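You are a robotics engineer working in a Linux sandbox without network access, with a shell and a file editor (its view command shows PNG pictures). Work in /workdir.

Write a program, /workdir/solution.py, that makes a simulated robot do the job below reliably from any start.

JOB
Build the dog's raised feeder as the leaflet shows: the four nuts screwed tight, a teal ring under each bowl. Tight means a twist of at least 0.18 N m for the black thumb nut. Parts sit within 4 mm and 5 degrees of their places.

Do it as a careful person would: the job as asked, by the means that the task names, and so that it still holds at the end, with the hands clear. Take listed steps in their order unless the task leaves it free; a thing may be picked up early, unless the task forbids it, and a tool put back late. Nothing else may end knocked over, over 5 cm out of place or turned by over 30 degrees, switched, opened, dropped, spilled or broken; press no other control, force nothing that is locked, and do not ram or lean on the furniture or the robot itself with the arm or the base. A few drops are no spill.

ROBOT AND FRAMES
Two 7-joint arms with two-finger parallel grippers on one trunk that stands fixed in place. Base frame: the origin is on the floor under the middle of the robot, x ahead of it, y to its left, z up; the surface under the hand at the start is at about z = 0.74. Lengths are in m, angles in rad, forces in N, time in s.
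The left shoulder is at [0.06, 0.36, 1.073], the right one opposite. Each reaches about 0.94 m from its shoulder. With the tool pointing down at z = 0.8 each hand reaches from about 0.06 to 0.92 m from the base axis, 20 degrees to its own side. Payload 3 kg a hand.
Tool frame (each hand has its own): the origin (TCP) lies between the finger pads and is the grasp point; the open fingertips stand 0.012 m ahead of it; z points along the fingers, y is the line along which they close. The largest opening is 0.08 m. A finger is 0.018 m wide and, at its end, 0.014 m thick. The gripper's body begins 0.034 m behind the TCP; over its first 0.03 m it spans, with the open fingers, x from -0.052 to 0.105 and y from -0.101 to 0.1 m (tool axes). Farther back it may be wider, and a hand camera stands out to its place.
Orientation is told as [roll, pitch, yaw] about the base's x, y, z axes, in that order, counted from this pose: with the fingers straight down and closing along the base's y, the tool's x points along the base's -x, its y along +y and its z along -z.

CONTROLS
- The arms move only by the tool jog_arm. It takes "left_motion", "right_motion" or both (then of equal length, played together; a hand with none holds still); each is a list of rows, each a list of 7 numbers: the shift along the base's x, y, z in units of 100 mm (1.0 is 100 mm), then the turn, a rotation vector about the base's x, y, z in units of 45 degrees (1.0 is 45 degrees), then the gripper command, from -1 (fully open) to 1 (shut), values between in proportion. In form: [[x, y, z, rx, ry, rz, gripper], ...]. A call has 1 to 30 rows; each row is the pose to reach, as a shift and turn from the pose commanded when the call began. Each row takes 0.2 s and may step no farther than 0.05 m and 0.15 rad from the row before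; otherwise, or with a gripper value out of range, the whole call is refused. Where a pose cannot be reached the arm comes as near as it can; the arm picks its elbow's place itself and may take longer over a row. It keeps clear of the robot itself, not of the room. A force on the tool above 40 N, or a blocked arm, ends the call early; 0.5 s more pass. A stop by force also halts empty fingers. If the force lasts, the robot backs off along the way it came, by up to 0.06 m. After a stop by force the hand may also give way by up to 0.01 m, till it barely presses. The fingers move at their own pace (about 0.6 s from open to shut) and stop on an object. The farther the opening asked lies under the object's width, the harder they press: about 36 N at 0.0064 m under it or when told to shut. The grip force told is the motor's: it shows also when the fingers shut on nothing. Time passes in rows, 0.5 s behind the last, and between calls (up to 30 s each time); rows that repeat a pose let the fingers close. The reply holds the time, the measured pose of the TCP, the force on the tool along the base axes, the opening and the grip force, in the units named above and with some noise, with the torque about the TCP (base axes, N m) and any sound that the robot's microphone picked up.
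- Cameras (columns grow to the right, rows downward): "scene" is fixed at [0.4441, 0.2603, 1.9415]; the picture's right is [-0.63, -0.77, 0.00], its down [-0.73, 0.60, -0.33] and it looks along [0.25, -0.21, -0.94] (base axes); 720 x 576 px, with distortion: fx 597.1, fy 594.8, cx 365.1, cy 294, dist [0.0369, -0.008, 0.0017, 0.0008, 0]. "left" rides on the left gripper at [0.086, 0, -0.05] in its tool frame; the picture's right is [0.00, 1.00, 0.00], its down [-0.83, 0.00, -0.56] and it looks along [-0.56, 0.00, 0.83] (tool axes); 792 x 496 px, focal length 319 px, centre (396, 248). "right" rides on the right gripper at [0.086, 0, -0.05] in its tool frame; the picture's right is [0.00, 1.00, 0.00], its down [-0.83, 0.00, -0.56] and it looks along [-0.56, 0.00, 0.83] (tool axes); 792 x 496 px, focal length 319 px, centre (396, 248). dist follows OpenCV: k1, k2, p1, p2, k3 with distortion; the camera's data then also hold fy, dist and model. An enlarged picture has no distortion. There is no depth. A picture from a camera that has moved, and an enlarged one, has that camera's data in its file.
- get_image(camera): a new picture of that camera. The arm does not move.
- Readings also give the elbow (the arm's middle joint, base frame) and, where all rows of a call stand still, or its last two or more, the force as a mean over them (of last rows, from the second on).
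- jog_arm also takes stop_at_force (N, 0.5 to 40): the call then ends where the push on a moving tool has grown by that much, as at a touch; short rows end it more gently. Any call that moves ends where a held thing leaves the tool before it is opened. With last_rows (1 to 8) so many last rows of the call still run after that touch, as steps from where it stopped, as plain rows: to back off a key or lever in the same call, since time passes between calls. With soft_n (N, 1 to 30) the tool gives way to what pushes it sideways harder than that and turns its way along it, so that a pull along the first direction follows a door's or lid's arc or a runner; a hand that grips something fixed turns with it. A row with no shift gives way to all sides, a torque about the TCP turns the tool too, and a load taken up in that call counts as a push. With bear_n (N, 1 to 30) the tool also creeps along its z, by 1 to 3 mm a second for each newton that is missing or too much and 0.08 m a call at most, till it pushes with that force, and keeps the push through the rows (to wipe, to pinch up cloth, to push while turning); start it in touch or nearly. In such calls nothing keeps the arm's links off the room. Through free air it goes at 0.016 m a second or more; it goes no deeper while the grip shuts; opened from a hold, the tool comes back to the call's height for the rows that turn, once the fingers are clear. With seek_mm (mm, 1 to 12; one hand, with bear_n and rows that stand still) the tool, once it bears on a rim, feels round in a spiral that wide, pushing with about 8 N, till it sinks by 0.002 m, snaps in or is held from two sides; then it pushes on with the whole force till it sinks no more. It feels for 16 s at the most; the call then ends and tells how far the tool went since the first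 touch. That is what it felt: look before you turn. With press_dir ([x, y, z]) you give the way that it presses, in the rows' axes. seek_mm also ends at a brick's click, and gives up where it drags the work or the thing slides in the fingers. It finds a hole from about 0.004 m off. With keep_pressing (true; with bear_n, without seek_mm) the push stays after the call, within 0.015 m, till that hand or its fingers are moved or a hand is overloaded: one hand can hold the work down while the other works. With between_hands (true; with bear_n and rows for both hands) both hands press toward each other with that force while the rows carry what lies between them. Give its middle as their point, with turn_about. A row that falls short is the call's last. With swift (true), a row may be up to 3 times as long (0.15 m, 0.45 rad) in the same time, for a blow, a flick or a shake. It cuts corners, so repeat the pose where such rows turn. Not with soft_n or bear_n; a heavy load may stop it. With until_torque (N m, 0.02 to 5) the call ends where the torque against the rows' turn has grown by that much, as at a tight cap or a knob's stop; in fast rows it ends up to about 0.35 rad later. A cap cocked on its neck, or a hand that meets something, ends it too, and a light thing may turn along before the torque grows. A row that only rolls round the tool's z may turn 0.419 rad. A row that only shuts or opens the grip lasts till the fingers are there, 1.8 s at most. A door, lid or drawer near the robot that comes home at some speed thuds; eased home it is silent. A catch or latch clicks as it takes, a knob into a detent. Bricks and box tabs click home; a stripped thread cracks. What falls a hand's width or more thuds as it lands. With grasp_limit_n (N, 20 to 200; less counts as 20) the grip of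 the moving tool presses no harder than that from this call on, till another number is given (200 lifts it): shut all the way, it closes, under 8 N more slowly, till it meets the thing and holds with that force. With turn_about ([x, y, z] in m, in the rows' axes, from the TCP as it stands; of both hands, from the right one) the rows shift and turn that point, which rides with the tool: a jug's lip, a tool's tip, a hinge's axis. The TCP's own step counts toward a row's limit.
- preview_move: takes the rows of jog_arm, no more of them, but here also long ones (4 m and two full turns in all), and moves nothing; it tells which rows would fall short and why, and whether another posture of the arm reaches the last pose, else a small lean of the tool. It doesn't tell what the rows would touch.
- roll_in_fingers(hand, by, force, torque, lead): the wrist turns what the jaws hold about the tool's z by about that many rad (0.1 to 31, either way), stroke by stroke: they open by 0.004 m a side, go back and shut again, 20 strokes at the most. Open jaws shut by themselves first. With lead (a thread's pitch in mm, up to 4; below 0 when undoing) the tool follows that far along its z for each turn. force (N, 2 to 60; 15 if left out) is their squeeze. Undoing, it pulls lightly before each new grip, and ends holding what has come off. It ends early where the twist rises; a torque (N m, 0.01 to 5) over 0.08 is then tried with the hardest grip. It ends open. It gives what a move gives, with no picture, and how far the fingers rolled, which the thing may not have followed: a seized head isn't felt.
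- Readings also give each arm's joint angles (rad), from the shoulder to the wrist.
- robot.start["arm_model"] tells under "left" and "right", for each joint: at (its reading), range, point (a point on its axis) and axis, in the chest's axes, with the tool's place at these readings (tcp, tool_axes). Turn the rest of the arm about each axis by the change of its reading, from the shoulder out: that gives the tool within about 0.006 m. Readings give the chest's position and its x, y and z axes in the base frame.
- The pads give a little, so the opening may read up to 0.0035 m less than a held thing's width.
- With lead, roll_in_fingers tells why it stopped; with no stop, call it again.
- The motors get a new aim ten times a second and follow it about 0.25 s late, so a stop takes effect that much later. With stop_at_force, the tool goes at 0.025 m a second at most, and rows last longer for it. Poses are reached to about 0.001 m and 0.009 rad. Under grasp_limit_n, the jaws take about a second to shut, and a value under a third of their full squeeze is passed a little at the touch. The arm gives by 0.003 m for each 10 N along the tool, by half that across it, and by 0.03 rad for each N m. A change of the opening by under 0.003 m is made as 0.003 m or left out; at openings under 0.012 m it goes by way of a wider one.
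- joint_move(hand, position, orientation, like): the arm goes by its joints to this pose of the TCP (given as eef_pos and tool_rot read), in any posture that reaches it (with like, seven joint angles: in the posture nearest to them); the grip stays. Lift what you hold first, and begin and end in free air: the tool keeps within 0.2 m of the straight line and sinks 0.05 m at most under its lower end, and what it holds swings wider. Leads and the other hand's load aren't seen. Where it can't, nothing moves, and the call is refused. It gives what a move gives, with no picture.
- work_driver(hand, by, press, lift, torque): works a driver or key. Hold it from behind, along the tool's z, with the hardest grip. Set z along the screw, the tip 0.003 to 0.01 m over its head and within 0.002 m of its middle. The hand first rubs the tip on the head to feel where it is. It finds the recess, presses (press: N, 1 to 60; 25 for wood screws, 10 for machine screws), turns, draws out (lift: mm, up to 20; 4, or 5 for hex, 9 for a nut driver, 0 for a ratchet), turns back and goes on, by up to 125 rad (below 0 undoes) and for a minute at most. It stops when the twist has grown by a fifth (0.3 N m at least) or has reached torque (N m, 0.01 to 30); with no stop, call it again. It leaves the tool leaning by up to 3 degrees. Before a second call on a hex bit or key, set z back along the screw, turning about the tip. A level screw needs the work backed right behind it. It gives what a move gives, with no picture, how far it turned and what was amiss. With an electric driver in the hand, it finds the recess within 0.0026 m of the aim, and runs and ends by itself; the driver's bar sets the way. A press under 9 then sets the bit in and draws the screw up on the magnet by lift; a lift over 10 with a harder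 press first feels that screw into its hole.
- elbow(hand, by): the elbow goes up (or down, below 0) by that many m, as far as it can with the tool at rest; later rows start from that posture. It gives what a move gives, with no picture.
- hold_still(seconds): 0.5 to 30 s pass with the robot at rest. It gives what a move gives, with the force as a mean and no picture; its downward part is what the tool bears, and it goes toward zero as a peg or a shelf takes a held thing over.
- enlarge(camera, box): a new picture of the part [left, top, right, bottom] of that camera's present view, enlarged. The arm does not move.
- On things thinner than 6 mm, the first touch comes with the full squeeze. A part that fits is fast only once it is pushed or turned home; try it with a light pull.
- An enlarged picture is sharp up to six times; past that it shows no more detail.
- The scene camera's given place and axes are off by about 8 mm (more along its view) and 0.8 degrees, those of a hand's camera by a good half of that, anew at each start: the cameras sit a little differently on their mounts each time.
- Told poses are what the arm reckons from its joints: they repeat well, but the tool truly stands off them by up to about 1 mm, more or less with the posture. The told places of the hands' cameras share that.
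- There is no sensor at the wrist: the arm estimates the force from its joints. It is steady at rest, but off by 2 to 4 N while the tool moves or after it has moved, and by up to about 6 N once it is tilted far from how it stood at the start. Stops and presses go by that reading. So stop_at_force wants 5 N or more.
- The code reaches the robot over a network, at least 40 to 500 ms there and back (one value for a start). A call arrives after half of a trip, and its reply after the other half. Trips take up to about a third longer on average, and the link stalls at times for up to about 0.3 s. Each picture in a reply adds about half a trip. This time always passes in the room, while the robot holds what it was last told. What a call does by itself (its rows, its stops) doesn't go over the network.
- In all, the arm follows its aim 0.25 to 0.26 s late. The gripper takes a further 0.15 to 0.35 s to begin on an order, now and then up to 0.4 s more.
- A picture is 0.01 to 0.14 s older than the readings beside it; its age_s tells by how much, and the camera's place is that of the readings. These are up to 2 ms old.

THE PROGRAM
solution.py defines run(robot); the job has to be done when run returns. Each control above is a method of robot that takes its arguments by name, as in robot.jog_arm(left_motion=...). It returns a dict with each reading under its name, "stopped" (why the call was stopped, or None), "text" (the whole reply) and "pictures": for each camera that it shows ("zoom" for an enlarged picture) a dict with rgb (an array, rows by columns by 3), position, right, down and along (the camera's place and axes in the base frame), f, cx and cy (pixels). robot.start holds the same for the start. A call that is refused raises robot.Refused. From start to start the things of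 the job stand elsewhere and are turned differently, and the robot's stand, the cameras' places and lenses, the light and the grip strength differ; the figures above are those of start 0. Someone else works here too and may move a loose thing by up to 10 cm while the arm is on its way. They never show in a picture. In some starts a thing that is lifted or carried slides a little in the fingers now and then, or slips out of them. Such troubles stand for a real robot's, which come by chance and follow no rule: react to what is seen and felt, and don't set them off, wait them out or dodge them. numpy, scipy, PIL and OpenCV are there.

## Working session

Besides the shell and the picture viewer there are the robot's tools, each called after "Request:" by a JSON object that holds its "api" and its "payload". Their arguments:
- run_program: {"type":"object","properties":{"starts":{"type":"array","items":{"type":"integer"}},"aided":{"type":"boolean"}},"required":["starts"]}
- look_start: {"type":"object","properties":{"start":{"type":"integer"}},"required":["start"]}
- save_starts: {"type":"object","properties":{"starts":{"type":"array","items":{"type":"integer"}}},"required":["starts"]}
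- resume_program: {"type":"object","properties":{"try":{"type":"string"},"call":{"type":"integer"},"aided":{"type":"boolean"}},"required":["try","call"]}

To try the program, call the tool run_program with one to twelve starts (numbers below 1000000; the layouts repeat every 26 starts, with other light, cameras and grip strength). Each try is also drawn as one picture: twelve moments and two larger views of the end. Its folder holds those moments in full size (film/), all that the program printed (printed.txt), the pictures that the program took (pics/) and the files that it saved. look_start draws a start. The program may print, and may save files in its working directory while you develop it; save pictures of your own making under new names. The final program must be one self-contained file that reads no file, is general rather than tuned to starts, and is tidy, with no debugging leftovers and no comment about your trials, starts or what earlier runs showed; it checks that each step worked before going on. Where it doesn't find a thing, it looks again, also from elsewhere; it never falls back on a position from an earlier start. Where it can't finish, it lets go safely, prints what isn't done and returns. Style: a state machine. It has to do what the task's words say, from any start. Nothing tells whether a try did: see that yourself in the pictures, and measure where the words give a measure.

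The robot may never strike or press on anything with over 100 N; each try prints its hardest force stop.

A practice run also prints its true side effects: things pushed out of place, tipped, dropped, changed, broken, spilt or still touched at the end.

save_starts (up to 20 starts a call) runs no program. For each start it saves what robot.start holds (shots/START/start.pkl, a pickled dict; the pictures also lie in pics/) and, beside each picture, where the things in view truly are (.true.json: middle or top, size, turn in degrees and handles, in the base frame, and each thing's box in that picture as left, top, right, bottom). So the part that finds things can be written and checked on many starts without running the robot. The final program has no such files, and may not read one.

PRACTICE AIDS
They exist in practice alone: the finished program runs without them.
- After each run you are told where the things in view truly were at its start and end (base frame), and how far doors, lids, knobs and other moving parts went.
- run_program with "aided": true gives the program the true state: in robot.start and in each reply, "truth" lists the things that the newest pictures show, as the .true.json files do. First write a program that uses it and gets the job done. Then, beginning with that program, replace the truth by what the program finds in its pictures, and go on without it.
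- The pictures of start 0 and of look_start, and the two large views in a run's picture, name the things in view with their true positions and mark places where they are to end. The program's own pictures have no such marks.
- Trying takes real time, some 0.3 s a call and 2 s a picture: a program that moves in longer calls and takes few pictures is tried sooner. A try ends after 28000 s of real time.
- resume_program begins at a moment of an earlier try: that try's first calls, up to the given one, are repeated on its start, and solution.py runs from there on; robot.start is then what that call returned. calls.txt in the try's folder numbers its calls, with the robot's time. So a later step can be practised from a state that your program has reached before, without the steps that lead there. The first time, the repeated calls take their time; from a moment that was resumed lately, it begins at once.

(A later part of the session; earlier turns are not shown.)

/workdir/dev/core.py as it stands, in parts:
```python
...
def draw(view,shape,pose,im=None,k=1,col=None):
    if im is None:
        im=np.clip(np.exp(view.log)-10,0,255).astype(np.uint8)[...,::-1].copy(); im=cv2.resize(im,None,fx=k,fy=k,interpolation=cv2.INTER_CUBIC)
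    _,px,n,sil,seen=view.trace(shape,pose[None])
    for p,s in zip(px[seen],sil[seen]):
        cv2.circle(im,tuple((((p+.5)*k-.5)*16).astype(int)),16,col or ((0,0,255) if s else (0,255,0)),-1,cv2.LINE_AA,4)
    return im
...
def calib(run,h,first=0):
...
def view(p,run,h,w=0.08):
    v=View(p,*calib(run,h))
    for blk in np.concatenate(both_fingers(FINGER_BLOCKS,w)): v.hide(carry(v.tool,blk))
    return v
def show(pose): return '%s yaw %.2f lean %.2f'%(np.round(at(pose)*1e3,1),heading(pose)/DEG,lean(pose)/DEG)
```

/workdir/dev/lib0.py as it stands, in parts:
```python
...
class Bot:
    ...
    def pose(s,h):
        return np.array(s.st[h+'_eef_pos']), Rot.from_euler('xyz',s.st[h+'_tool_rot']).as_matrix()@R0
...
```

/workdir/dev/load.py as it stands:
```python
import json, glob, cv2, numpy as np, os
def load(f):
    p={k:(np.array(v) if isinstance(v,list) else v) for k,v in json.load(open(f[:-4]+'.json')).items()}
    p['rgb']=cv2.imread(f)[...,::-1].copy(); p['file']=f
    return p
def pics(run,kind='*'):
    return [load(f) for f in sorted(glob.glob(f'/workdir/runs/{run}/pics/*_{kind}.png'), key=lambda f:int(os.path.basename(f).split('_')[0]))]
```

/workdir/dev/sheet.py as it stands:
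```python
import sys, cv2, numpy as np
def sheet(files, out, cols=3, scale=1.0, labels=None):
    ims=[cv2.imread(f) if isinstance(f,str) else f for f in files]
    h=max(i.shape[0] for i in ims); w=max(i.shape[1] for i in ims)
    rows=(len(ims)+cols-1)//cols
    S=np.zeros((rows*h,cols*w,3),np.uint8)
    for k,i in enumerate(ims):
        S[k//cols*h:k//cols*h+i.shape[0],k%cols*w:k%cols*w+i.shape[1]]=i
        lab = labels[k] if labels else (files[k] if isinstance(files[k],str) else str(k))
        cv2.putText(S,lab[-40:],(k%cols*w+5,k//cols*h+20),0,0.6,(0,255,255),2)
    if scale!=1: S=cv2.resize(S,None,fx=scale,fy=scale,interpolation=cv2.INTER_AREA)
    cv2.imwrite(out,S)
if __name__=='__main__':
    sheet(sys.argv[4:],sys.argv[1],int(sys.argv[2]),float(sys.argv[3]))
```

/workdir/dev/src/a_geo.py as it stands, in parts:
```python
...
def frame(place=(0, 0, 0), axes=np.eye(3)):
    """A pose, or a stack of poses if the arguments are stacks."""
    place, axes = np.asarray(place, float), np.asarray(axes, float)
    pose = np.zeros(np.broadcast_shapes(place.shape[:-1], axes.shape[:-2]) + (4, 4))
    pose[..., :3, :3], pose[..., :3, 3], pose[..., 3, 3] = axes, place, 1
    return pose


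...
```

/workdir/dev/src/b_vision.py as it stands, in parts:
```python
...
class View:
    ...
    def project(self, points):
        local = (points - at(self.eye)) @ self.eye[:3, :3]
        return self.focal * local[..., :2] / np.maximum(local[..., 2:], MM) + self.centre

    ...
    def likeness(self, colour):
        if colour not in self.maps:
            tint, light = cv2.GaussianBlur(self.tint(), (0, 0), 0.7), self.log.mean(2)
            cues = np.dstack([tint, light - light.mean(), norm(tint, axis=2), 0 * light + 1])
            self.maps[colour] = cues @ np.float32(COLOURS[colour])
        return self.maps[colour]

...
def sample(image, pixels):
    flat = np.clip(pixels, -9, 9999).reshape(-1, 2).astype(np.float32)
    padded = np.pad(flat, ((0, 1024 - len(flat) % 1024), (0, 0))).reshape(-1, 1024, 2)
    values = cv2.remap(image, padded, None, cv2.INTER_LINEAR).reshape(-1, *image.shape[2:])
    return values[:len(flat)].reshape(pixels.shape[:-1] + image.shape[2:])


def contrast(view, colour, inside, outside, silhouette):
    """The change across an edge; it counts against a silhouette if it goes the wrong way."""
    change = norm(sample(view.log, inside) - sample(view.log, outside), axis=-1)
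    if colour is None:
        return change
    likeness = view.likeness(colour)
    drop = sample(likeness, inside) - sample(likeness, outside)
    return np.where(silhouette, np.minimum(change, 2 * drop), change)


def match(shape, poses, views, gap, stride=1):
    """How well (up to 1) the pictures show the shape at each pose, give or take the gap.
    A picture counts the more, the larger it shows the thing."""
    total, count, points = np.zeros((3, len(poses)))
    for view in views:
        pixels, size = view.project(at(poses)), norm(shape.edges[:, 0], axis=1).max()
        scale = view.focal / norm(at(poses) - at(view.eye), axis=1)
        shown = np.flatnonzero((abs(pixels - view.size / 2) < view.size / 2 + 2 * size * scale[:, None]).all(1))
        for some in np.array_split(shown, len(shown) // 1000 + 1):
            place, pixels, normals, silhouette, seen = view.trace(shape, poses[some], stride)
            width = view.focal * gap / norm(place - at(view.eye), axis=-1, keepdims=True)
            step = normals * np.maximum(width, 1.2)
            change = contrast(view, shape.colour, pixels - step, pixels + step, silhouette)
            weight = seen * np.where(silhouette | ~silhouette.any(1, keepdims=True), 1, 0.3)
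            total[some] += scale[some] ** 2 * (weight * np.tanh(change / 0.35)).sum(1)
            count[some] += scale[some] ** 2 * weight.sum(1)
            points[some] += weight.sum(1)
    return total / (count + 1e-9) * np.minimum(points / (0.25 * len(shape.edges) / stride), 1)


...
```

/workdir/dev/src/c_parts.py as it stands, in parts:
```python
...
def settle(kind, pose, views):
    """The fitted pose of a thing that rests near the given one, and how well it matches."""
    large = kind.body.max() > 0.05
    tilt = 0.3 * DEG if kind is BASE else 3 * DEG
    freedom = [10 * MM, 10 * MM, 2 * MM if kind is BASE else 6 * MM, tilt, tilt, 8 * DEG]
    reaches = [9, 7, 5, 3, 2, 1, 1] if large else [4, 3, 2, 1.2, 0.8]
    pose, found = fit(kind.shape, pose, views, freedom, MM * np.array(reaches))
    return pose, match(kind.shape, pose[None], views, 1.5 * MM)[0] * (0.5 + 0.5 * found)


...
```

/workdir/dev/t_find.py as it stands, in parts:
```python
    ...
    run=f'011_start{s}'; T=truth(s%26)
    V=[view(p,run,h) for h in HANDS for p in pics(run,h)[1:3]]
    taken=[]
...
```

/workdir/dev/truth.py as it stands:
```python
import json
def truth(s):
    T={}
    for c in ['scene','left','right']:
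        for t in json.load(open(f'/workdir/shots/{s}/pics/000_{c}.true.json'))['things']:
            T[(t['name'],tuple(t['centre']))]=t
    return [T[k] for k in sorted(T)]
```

View /workdir/dev/s1.png

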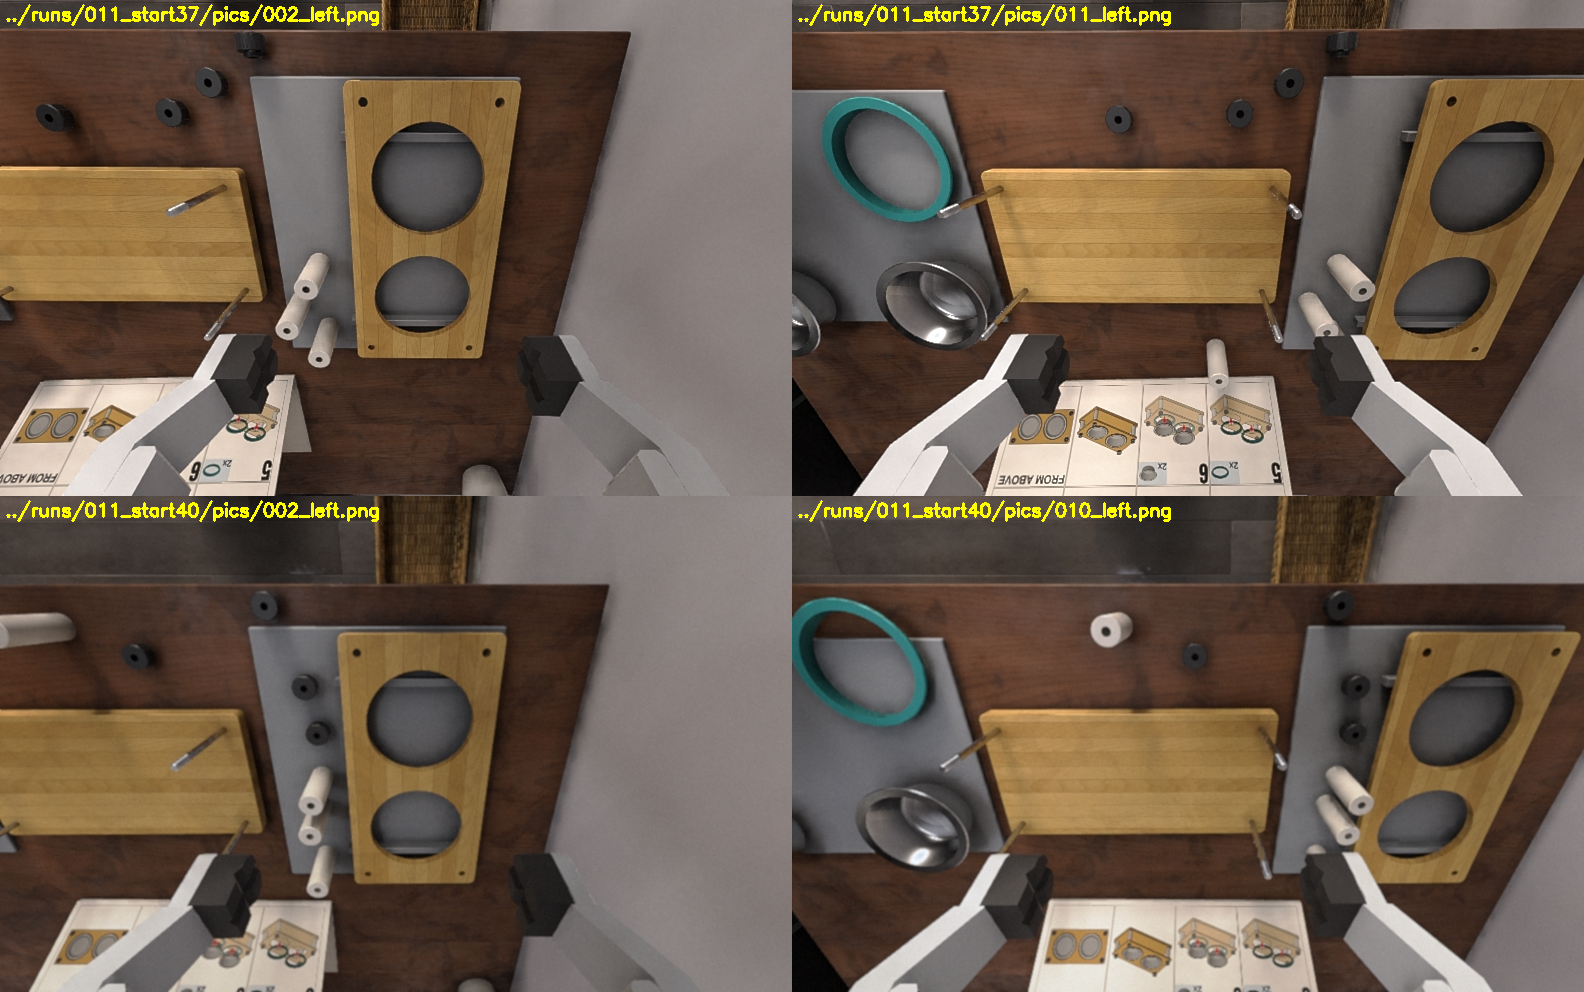

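```bash
cd /workdir/dev; python3 - <<'E'
s=open('src/b_vision.py').read()
s=s.replace("np.minimum(change, 2 * drop), change)","np.minimum(2 * change, drop), change)").replace("np.maximum(width, 1.2)","np.maximum(width, 2)")
s=s.replace("np.tanh(change / 0.35)","np.tanh(change / 0.3)")
open('src/b_vision.py','w').write(s)
s=open('src/c_parts.py').read()
s=s.replace("* (0.5 + 0.5 * found)","* (0.7 + 0.3 * found)")
open('src/c_parts.py','w').write(s)
s=open('t_find.py').read()
s=s.replace("pics(run,h)[1:3]","pics(run,h)[0:3]")
open('t_find.py','w').write(s)
E
python3 t_find.py | grep -E "leg|nut|top|base"
```

```text
31 base 2.3s 0.86 [ -1   0 -38] L0 | 0.35 FALSE[0.76 0.31 0.76] L0
31 top 2.2s 0.85 [ 1 -1  4] L0 | 0.49 FALSE[0.61 0.53 0.77] L0
31 leg 2.2s 0.99 [0 0 0] L0 | 0.81 [ 1 -1 -1] L0 | 0.80 [-3 -2  2] L1 | 0.75 [ 0 -1  0] L0 | 0.39 FALSE[0.97 0.23 0.75] L85
31 nut 2.3s 0.89 [0 0 1] L0 | 0.87 [ 0 -1  1] L1 | 0.79 [-1  0  0] L7 | 0.52 FALSE[ 0.84 -0.48  0.75] L96 | 0.50 FALSE[0.91 0.43 0.76] L89
37 base 2.4s 0.79 [ -2  -1 -39] L0 | 0.33 FALSE[0.76 0.26 0.76] L0
37 top 2.4s 0.93 [ 1 -1  4] L0
37 leg 2.4s 0.81 [ 0 -1  0] L0 | 0.72 [-1 -1  0] L1 | 0.71 [-3 -1  1] L0 | 0.47 [ 6 -3 -2] L6 | 0.38 FALSE[ 0.76 -0.14  0.75] L89
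37 nut 3.0s 0.88 [ 0 -1  0] L1 | 0.88 [ 0 -1  0] L1 | 0.84 [ 0 -1  0] L2 | 0.58 FALSE[0.91 0.38 0.76] L1 | 0.57 [-3 -1 -2] L3
40 base 2.9s 0.80 [  2  -1 -40] L0 | 0.33 FALSE[0.82 0.26 0.76] L0
40 top 3.0s 0.85 [1 0 5] L0
40 leg 2.6s 1.00 [2 0 0] L0 | 0.81 [3 0 0] L0 | 0.80 [ 3  0 -1] L0 | 0.58 [ 3  1 -1] L0 | 0.42 FALSE[ 0.68 -0.13  0.75] L88
40 nut 2.8s 0.89 [ 2  0 -1] L1 | 0.88 [ 2  1 -1] L2 | 0.85 [ 2  0 -1] L1 | 0.50 FALSE[0.82 0.38 0.76] L90 | 0.43 [8 2 6] L1
46 base 2.9s 0.91 [ -1   1 -39] L0 | 0.36 FALSE[0.76 0.37 0.76] L0
46 top 2.7s 0.97 [1 0 4] L0 | 0.53 FALSE[0.6  0.59 0.77] L0
46 leg 2.6s 1.03 [0 0 0] L0 | 0.95 [-1  1  0] L90 | 0.73 [1 0 0] L0 | 0.73 [-4  0  2] L0 | 0.40 FALSE[ 0.6  -0.04  0.78] L2
46 nut 2.7s 0.98 [-3  0  2] L0 | 0.93 [-1  1  1] L1 | 0.88 [0 0 0] L1 | 0.81 [0 1 0] L1 | 0.49 FALSE[0.91 0.48 0.76] L87
```

```bash
cd /workdir/dev; cat > t_dbg.py <<'E'
from core import *
out=[]
for s,kind,c in ((40,NUT,(0.659,0.164,0.75)),(37,LEG,(0.858,0.315,0.783)),(31,NUT,(0.634,0.16,0.75))):
    run=f'011_start{s}'; V=[view(p,run,h) for h in HANDS for p in pics(run,h)[0:3]]; pose=frame(c)
    print(s,calib(run,'left')[1],calib(run,'right')[1]); row=[];row2=[]
    for v in V:
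        u=v.project(at(pose)); q,sc=settle(kind,pose,[v])
        print('  ',u.round(),match(kind.shape,pose[None],[v],1.5*MM).round(2),show(q),round(sc,2),sample(v.likeness(kind.shape.colour),u[None]).round(2))
        im=cv2.getRectSubPix(draw(v,kind.shape,pose,k=3),(240,240),tuple(map(float,u*3)))
        lk=cv2.getRectSubPix(cv2.resize(np.clip(v.likeness(kind.shape.colour)*100+128,0,255).astype(np.uint8),None,fx=3,fy=3),(240,240),tuple(map(float,u*3)))
        if v in V[:3]+V[4:5]: row+=[im,cv2.cvtColor(lk,cv2.COLOR_GRAY2BGR)]
    print('  all',settle(kind,pose,V)[1],show(settle(kind,pose,V)[0]))
    out.append(np.hstack(row))
cv2.imwrite('s1.png',cv2.resize(np.vstack(out),None,fx=.8,fy=.8))
E
python3 t_dbg.py
```

```text
40 [ 0.00338846 -0.00527511] [-0.01186497 -0.01669794]
   [318. 249.] [0.95] [662.  163.4 748.1] yaw 0.00 lean 1.40 0.93 [0.73]
   [140. 158.] [0.84] [661.2 162.  747.5] yaw -0.03 lean 1.56 0.81 [0.72]
   [403. 158.] [0.77] [660.  162.8 750.7] yaw -0.08 lean 2.02 0.71 [1.21]
   [665. 178.] [0.84] [661.6 164.  748.3] yaw -0.00 lean 0.99 0.94 [0.72]
   [646. 155.] [0.74] [661.9 163.9 748.5] yaw -0.01 lean 1.06 0.92 [0.76]
   [913. 159.] [0.] [659. 164. 750.] yaw 0.00 lean 0.00 0.0 [0.]
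  all 0.8398515382552021 [661.4 163.4 749.1] yaw -0.02 lean 1.89
37 [ 0.02057433 -0.01050353] [ 0.02916637 -0.00394783]
   [446. 349.] [0.77] [864.9 315.  778.1] yaw 0.00 lean 1.58 0.81 [0.78]
   [295. 313.] [0.7] [857.  314.9 785.3] yaw 0.00 lean 0.72 0.69 [0.64]
   [525. 315.] [0.9] [863.  317.5 776.1] yaw -0.02 lean 2.43 0.87 [0.8]
   [781. 317.] [0.54] [854.  311.  784.5] yaw -0.00 lean 0.41 0.51 [0.71]
   [717. 317.] [0.56] [855.6 313.9 782.9] yaw -0.00 lean 0.12 0.59 [0.77]
   [940. 318.] [0.] [858. 315. 783.] yaw 0.00 lean 0.00 0.0 [0.]
  all 0.6657221084422895 [857.1 314.4 783.1] yaw 0.01 lean 1.50
31 [ 0.05935602 -0.06594736] [ 0.02273314 -0.04161484]
   [301. 212.] [0.94] [634.8 159.6 747.9] yaw 0.02 lean 2.23 0.91 [0.55]
   [138. 141.] [0.91] [633.2 160.2 750.1] yaw 0.03 lean 2.98 0.88 [0.52]
   [405. 138.] [0.71] [633.2 158.8 753.9] yaw -0.05 lean 2.97 0.65 [1.51]
   [648. 195.] [0.99] [635.9 162.9 747.8] yaw 0.01 lean 0.58 0.98 [0.63]
   [644. 141.] [0.98] [634.9 161.1 749.7] yaw 0.00 lean 1.06 0.96 [0.68]
   [907. 142.] [0.] [634. 160. 750.] yaw 0.00 lean 0.00 0.0 [0.]
  all 0.8377922748571167 [633.9 160.3 750.6] yaw 0.00 lean 0.93
```

View /workdir/dev/s1.png

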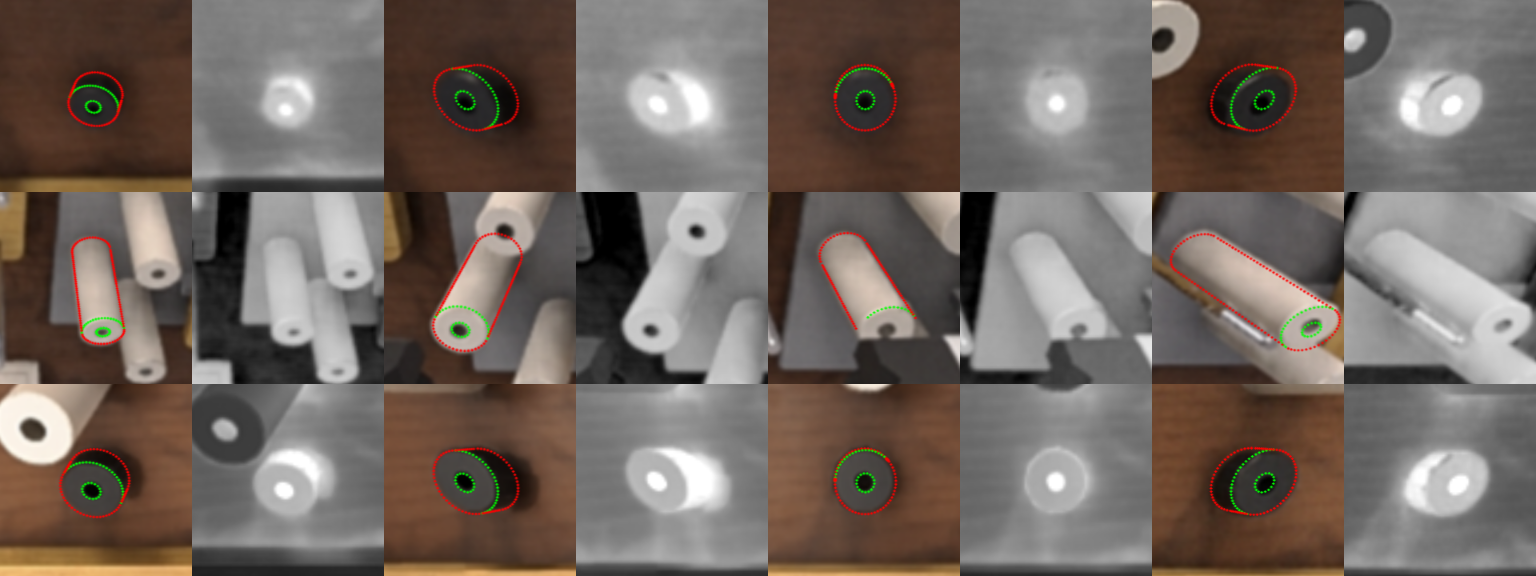

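```bash
cd /workdir; ls; ls dev dev/src; cat dev/src/a_geo.py; cat dev/src/b_vision.py
```

```text
dev
pics
runs
shots
solution.py
start0
dev:
ba.py
col.py
core.py
e1.py
e2.py
e3.py
e4.py
e5.py
e6.py
e7.py
e8.py
fing.pkl
fing.py
fing2.pkl
geo.py
grip.py
lib0.py
load.py
s1.png
s2.png
s3.png
sheet.py
src
t_cal.py
t_dbg.py
t_dims.py
t_find.py
t_fing.py
t_nut.py
t_shape.py
truth.py

dev/src:
a_geo.py
b_vision.py
c_parts.py
"""Builds the dog's raised feeder: legs, top, nuts, rings and bowls."""
import itertools
from dataclasses import dataclass, field

import cv2
import numpy as np
from numpy.linalg import inv, norm
from scipy.spatial.transform import Rotation

MM = 0.001
DEG = np.pi / 180
X, Y, Z = np.eye(3)
HANDS = ("left", "right")


# ---------------------------------------------------------------- poses (4 x 4)

def frame(place=(0, 0, 0), axes=np.eye(3)):
    """A pose, or a stack of poses if the arguments are stacks."""
    place, axes = np.asarray(place, float), np.asarray(axes, float)
    pose = np.zeros(np.broadcast_shapes(place.shape[:-1], axes.shape[:-2]) + (4, 4))
    pose[..., :3, :3], pose[..., :3, 3], pose[..., 3, 3] = axes, place, 1
    return pose


def turn(axis, angle=1.0):
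    return frame(axes=Rotation.from_rotvec(np.multiply.outer(angle, axis)).as_matrix())


def carry(pose, points):
    """Points of a pose's own frame, in the frame that the pose is given in."""
    return points @ pose[..., :3, :3].swapaxes(-1, -2) + pose[..., None, :3, 3]


def at(pose):
    return pose[..., :3, 3]


def shifted(pose, by):
    return frame(by) @ pose


def turn_between(a, b):
    return Rotation.from_matrix(b[:3, :3] @ a[:3, :3].T).as_rotvec()


def heading(pose):
    return np.arctan2(pose[1, 0], pose[0, 0])


def lean(pose):
    """Angle between a pose's z and the vertical."""
    return np.arccos(np.clip(pose[2, 2], -1, 1))


def unit(vectors):
    return vectors / (norm(vectors, axis=-1, keepdims=True) + 1e-12)


def grid(*axes):
    return np.stack(np.meshgrid(*axes, indexing="ij"), -1).reshape(-1, len(axes))


def span(low, high, step):
    return np.linspace(low, high, int(round((high - low) / step)) + 1)


# ---------------------------------------------------------------- shapes

class Shape:
    """The edges of a rigid thing. Each edge point knows the two faces that meet there."""

    def __init__(self, colour=None, marks=((0, 0, 0),), spacing=2 * MM):
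        self.colour, self.marks, self.spacing = colour, np.array(marks, float), spacing
        self.edges = np.zeros((0, 4, 3))
        self.barrels, self.lids = [], []

    def add(self, points, tangents, face, other_face):
        rows = np.stack(np.broadcast_arrays(points, tangents, face, other_face), 1)
        self.edges = np.concatenate([self.edges, rows])
        return self

    def line(self, a, b, face, other_face):
        count = int(norm(b - a) / self.spacing) + 1
        steps = (np.arange(count)[:, None] + 0.5) / count
        return self.add(a + (b - a) * steps, unit(b - a), face, other_face)

    def rim(self, radius, z, side, up, middle=(0, 0)):
        """A circular edge; side is 1 round a barrel, -1 round an opening, 0 round a dark hole."""
        count = max(int(2 * np.pi * radius / self.spacing), 16)
        angles = np.linspace(0, 2 * np.pi, count, endpoint=False)[:, None]
        out = np.cos(angles) * X + np.sin(angles) * Y
        return self.add([*middle, z] + radius * out, np.cross(Z, out), side * out if side else up * Z, up * Z)

    def barrel(self, radius, low, high, middle=(0, 0)):
        """The two side outlines of a cylinder, which move with the eye."""
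        count = int((high - low) / self.spacing) + 1
        self.barrels += [(*middle, z, radius) for z in np.linspace(low, high, count + 2)[1:-1]]
        return self

    def lid(self, inner, outer, z, middle=(0, 0)):
        """A flat ring that hides the edges behind it."""
        self.lids.append((np.array([*middle, z]), inner, outer))
        return self

    def slab(self, half, low, high, corner=10 * MM):
        for out, along in ((X, Y), (-X, Y), (Y, X), (-Y, X)):
            middle, reach = out * [*half, 0], along * (along[:2] @ half - corner)
            for z, up in ((low, -Z), (high, Z)):
                self.line(middle - reach + z * Z, middle + reach + z * Z, out, up)
        return self

    def outline(self, eyes, stride=1):
        """For each eye: points, tangents, outward directions (zero on creases), visibility."""
        points, tangents, *faces = self.edges[::stride].transpose(1, 0, 2)
        sight = eyes[:, None] - points
        first, second = ((sight * face).sum(-1) > 0 for face in faces)
        columns = [np.broadcast_to(points, sight.shape), np.broadcast_to(tangents, sight.shape),
                   (first ^ second)[..., None] * (faces[0] + faces[1]), first | second]
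        for side in (-1, 1) if self.barrels else ():
            barrels = np.array(self.barrels[::stride])
            flat = (eyes[:, None] - barrels[:, :3]) * [1, 1, 0]
            cos = barrels[:, 3:] / np.maximum(norm(flat, axis=-1, keepdims=True), barrels[:, 3:])
            out = cos * unit(flat) + side * np.sqrt(1 - cos ** 2) * np.cross(Z, unit(flat))
            more = barrels[:, :3] + barrels[:, 3:] * out, 0 * out + Z, out, cos[..., 0] < 1
            columns = [np.concatenate(pair, 1) for pair in zip(columns, more)]
        points, seen = columns[0], columns[3]
        sight = eyes[:, None] - points
        for middle, inner, outer in self.lids:
            share = (middle[2] - points[..., 2]) / (sight[..., 2] + 1e-9)
            radius = norm(points + share[..., None] * sight - middle, axis=-1)
            seen &= ~((share > 1e-4) & (share < 1) & (radius > inner) & (radius < outer))
        return columns


# One finger, from the middle of its pad: the edges that its camera sees, and the room it takes.
FINGER_EDGES = MM * np.array([
    [(8.82, 1.0, 10.03), (8.91, 13.0, 10.21)], [(8.71, 9.48, 9.7), (8.68, 9.46, -5.2)],
    [(8.91, 14.17, 8.4), (8.77, 14.39, -5.4)], [(8.8, 8.01, -5.54), (-8.8, 8.02, -5.59)],
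    [(8.57, 8.12, -5.45), (10.01, 18.49, -22.99)], [(9.02, 15.49, -5.17), (9.75, 24.06, -19.43)],
    [(-8.69, 7.73, -5.67), (-10.55, 15.98, -18.76)], [(-8.75, 0.0, -5.04), (-8.91, 8.0, -5.18)]])
FINGER_BLOCKS = MM * np.array([
    [(x, y, z) for x in (-10, 10) for y, z in corners] for corners in (
        ((-1, 11), (15, 11), (-1, -6), (16, -6)),
        ((7, -5), (16, -5), (16, -22), (27, -22)),
        ((12, -19), (28, -19), (12, -40), (30, -40)))])


def both_fingers(points, width):
    return [(points + width / 2 * Y) * [1, side, 1] for side in (-1, 1)]


def finger_shape(width):
    shape = Shape(spacing=0.8 * MM)
    for a, b in np.concatenate(both_fingers(FINGER_EDGES, width)):
        shape.line(a, b, X, X)
    return shape


# ---------------------------------------------------------------- pictures

MOUNT = frame((0.086, 0, -0.05), np.c_[Y, -X, Z]) @ turn(X, -np.arctan2(0.5632, 0.8263))

# How much a pixel looks like a material: weights of red, blue, brightness, colourfulness and 1.
COLOURS = {"white": (0, 0, 1, -1.5, 0.1), "black": (0, 0, -1, -1.5, 0.25),
           "bamboo": (-2, -2, 0, 0, -0.24), "teal": (-1, 0, 0, 0, -0.3), "grey": (0, 0, 0, -2, 0.3)}


class View:
    """A hand camera's picture, with the camera's true pose and a mask of what is not hidden."""

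    def __init__(self, picture, mount=MOUNT, cast=(0, 0)):
        axes = np.c_[picture["right"], picture["down"], picture["along"]]
        self.tool = frame(picture["position"], Rotation.from_matrix(axes).as_matrix()) @ inv(MOUNT)
        self.eye = self.tool @ mount
        self.focal, self.centre = picture["f"], np.array([picture["cx"], picture["cy"]]) - 0.5
        self.rgb = cv2.GaussianBlur(picture["rgb"].astype(np.float32), (0, 0), 0.7) + 10
        self.log = np.log(self.rgb)
        self.size, self.cast, self.maps = np.array(self.rgb.shape[1::-1]), cast, {}
        self.clear = np.zeros(self.log.shape[:2], np.float32)
        self.clear[3:-3, 3:-3] = 1

    def project(self, points):
        local = (points - at(self.eye)) @ self.eye[:3, :3]
        return self.focal * local[..., :2] / np.maximum(local[..., 2:], MM) + self.centre

    def hide(self, points):
        hull = cv2.convexHull(np.clip(self.project(points), -9999, 9999).astype(np.int32))
        cv2.fillConvexPoly(self.clear, hull, 0)

    def tint(self):
        return self.log[..., [0, 2]] - self.log[..., 1:2] - np.float32(self.cast)

    def likeness(self, colour):
        if colour not in self.maps:
            tint, light = cv2.GaussianBlur(self.tint(), (0, 0), 0.7), self.log.mean(2)
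            cues = np.dstack([tint, light - light.mean(), norm(tint, axis=2), 0 * light + 1])
            self.maps[colour] = cues @ np.float32(COLOURS[colour])
        return self.maps[colour]

    def trace(self, shape, poses, stride=1):
        """The outline at each pose: points, pixels, outward normals, which are silhouette, seen."""
        eyes = carry(inv(poses), at(self.eye)[None])[:, 0]
        points, tangents, outward, seen = shape.outline(eyes, stride)
        place = carry(poses, points)
        pixels = self.project(place)
        along, out = (self.project(carry(poses, points + 0.1 * MM * way)) - pixels
                      for way in (tangents, outward))
        normals = unit(along[..., ::-1] * [1, -1])
        normals *= np.where((normals * out).sum(-1) < 0, -1, 1)[..., None]
        return place, pixels, normals, outward.any(-1), seen & (sample(self.clear, pixels) > 0.9)


def sample(image, pixels):
    flat = np.clip(pixels, -9, 9999).reshape(-1, 2).astype(np.float32)
    padded = np.pad(flat, ((0, 1024 - len(flat) % 1024), (0, 0))).reshape(-1, 1024, 2)
    values = cv2.remap(image, padded, None, cv2.INTER_LINEAR).reshape(-1, *image.shape[2:])
    return values[:len(flat)].reshape(pixels.shape[:-1] + image.shape[2:])


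def contrast(view, colour, inside, outside, silhouette):
    """The change across an edge; it counts against a silhouette if it goes the wrong way."""
    change = norm(sample(view.log, inside) - sample(view.log, outside), axis=-1)
    if colour is None:
        return change
    likeness = view.likeness(colour)
    drop = sample(likeness, inside) - sample(likeness, outside)
    return np.where(silhouette, np.minimum(2 * change, drop), change)


def match(shape, poses, views, gap, stride=1):
    """How well (up to 1) the pictures show the shape at each pose, give or take the gap.
    A picture counts the more, the larger it shows the thing."""
    total, count, points = np.zeros((3, len(poses)))
    for view in views:
        pixels, size = view.project(at(poses)), norm(shape.edges[:, 0], axis=1).max()
        scale = view.focal / norm(at(poses) - at(view.eye), axis=1)
        shown = np.flatnonzero((abs(pixels - view.size / 2) < view.size / 2 + 2 * size * scale[:, None]).all(1))
        for some in np.array_split(shown, len(shown) // 1000 + 1):
            place, pixels, normals, silhouette, seen = view.trace(shape, poses[some], stride)
            width = view.focal * gap / norm(place - at(view.eye), axis=-1, keepdims=True)
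            step = normals * np.maximum(width, 2)
            change = contrast(view, shape.colour, pixels - step, pixels + step, silhouette)
            weight = seen * np.where(silhouette | ~silhouette.any(1, keepdims=True), 1, 0.3)
            total[some] += scale[some] ** 2 * (weight * np.tanh(change / 0.3)).sum(1)
            count[some] += scale[some] ** 2 * weight.sum(1)
            points[some] += weight.sum(1)
    return total / (count + 1e-9) * np.minimum(points / (0.25 * len(shape.edges) / stride), 1)


def find_edges(view, shape, pose, reach):
    """For each outline point in view: the offset (px) of the nearest clear edge, and its weight."""
    traced = view.trace(shape, pose[None])
    place, pixels, normals, silhouette = (column[traced[-1]] for column in traced[:-1])
    scale = view.focal / ((place - at(view.eye)) @ view.eye[:3, 2])
    step = np.maximum(reach * scale, 2.5) / 10
    ticks = np.arange(-11, 12)
    line = pixels[:, None] + (normals * step[:, None])[:, None] * ticks[:, None]
    half = (normals * np.maximum(step, 0.7)[:, None])[:, None]
    aside = normals[:, None, ::-1] * [1, -1] * np.clip(0.4 * MM * scale, 0.7, 3)[:, None, None]
    pairs = [(line + k * aside - half, line + k * aside + half) for k in (-1, 0, 1)]
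    strength = np.mean([contrast(view, shape.colour, *pair, silhouette[:, None]) for pair in pairs], 0)
    slope = norm(sum(sample(view.rgb, a) - sample(view.rgb, b) for a, b in pairs), axis=-1)
    before, here, after = slope[:, :-2], slope[:, 1:-1], slope[:, 2:]
    merit = np.tanh(strength[:, 1:-1] / 0.15) * (here >= np.maximum(before, after))
    best = np.arange(len(place)), (merit * np.exp(-(ticks[1:-1] / 12) ** 2)).argmax(1)
    bend = np.minimum(before[best] - 2 * here[best] + after[best], -1e-6)
    offset = (best[1] - 10 + np.clip((before[best] - after[best]) / (2 * bend), -1, 1)) * step
    weight = np.clip(2.5 * merit[best] - 0.5, 0, 1)
    return place, normals, offset, weight, 10 * step


def fit(shape, pose, views, freedom, reaches, axes=np.eye(3)):
    """Moves the shape onto the edges in the pictures. Freedom says how far it may be expected to
    shift along and turn about the axes. Returns the pose and the share of its outline found."""
    ways = np.kron(np.eye(2), axes) * freedom
    moved, found = np.zeros(6), 0.0
    for reach in reaches:
        rows = []
        for view in views:
            place, normals, offset, weight, width = find_edges(view, shape, pose, reach)
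            pushes = ways[:3].T[:, None] + np.cross(ways[3:].T[:, None], place - at(pose))
            slope = ((view.project(place + 1e-3 * pushes) - view.project(place)) * normals).sum(-1)
            rows.append(np.c_[1e3 * slope.T, offset, weight, width])
        rows = np.concatenate(rows)
        if len(rows) < 12:
            return pose, 0.0
        slope, (offset, weight, width) = rows[:, :6], rows[:, 6:].T
        change = np.zeros(6)
        for looseness in (0.6, 0.4, 0.3, 0.2, 0.2):
            noise = looseness * width
            trust = weight / (noise ** 2 + (offset - slope @ change) ** 2) / 4
            change = np.linalg.solve(slope.T @ (slope * trust[:, None]) + np.eye(6),
                                     slope.T @ (trust * offset) - moved)
        moved += change
        found = np.mean(weight * (abs(offset - slope @ change) < 0.35 * width))
        twist = ways @ change
        pose = frame(at(pose) + twist[:3], turn(twist[3:])[:3, :3] @ pose[:3, :3])
    return pose, found


def find_mount(views, width, mount=None):
    """Where a hand's camera truly sits, from how it sees its own fingers."""
    shape, tool = finger_shape(width), views[0].tool
    for view in views:
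        view.eye = tool @ MOUNT
    if mount is None:
        shifts = grid(span(-11, 11, 1), span(-11, 11, 1), span(-18, 18, 1.5)) * MM
        poses = tool @ frame(shifts @ MOUNT[:3, :3].T)
        pose = poses[match(shape, poses, views, 0.7 * MM, 4).argmax()]
    else:
        pose = tool @ MOUNT @ inv(mount)
    eye = tool @ MOUNT
    pose, found = fit(shape, pose, views, [8 * MM] * 3 + [0.5 * DEG] * 3,
                      MM * np.array([1.5, 1, 0.6, 0.4, 0.25, 0.25]))
    return inv(pose) @ eye, found
```

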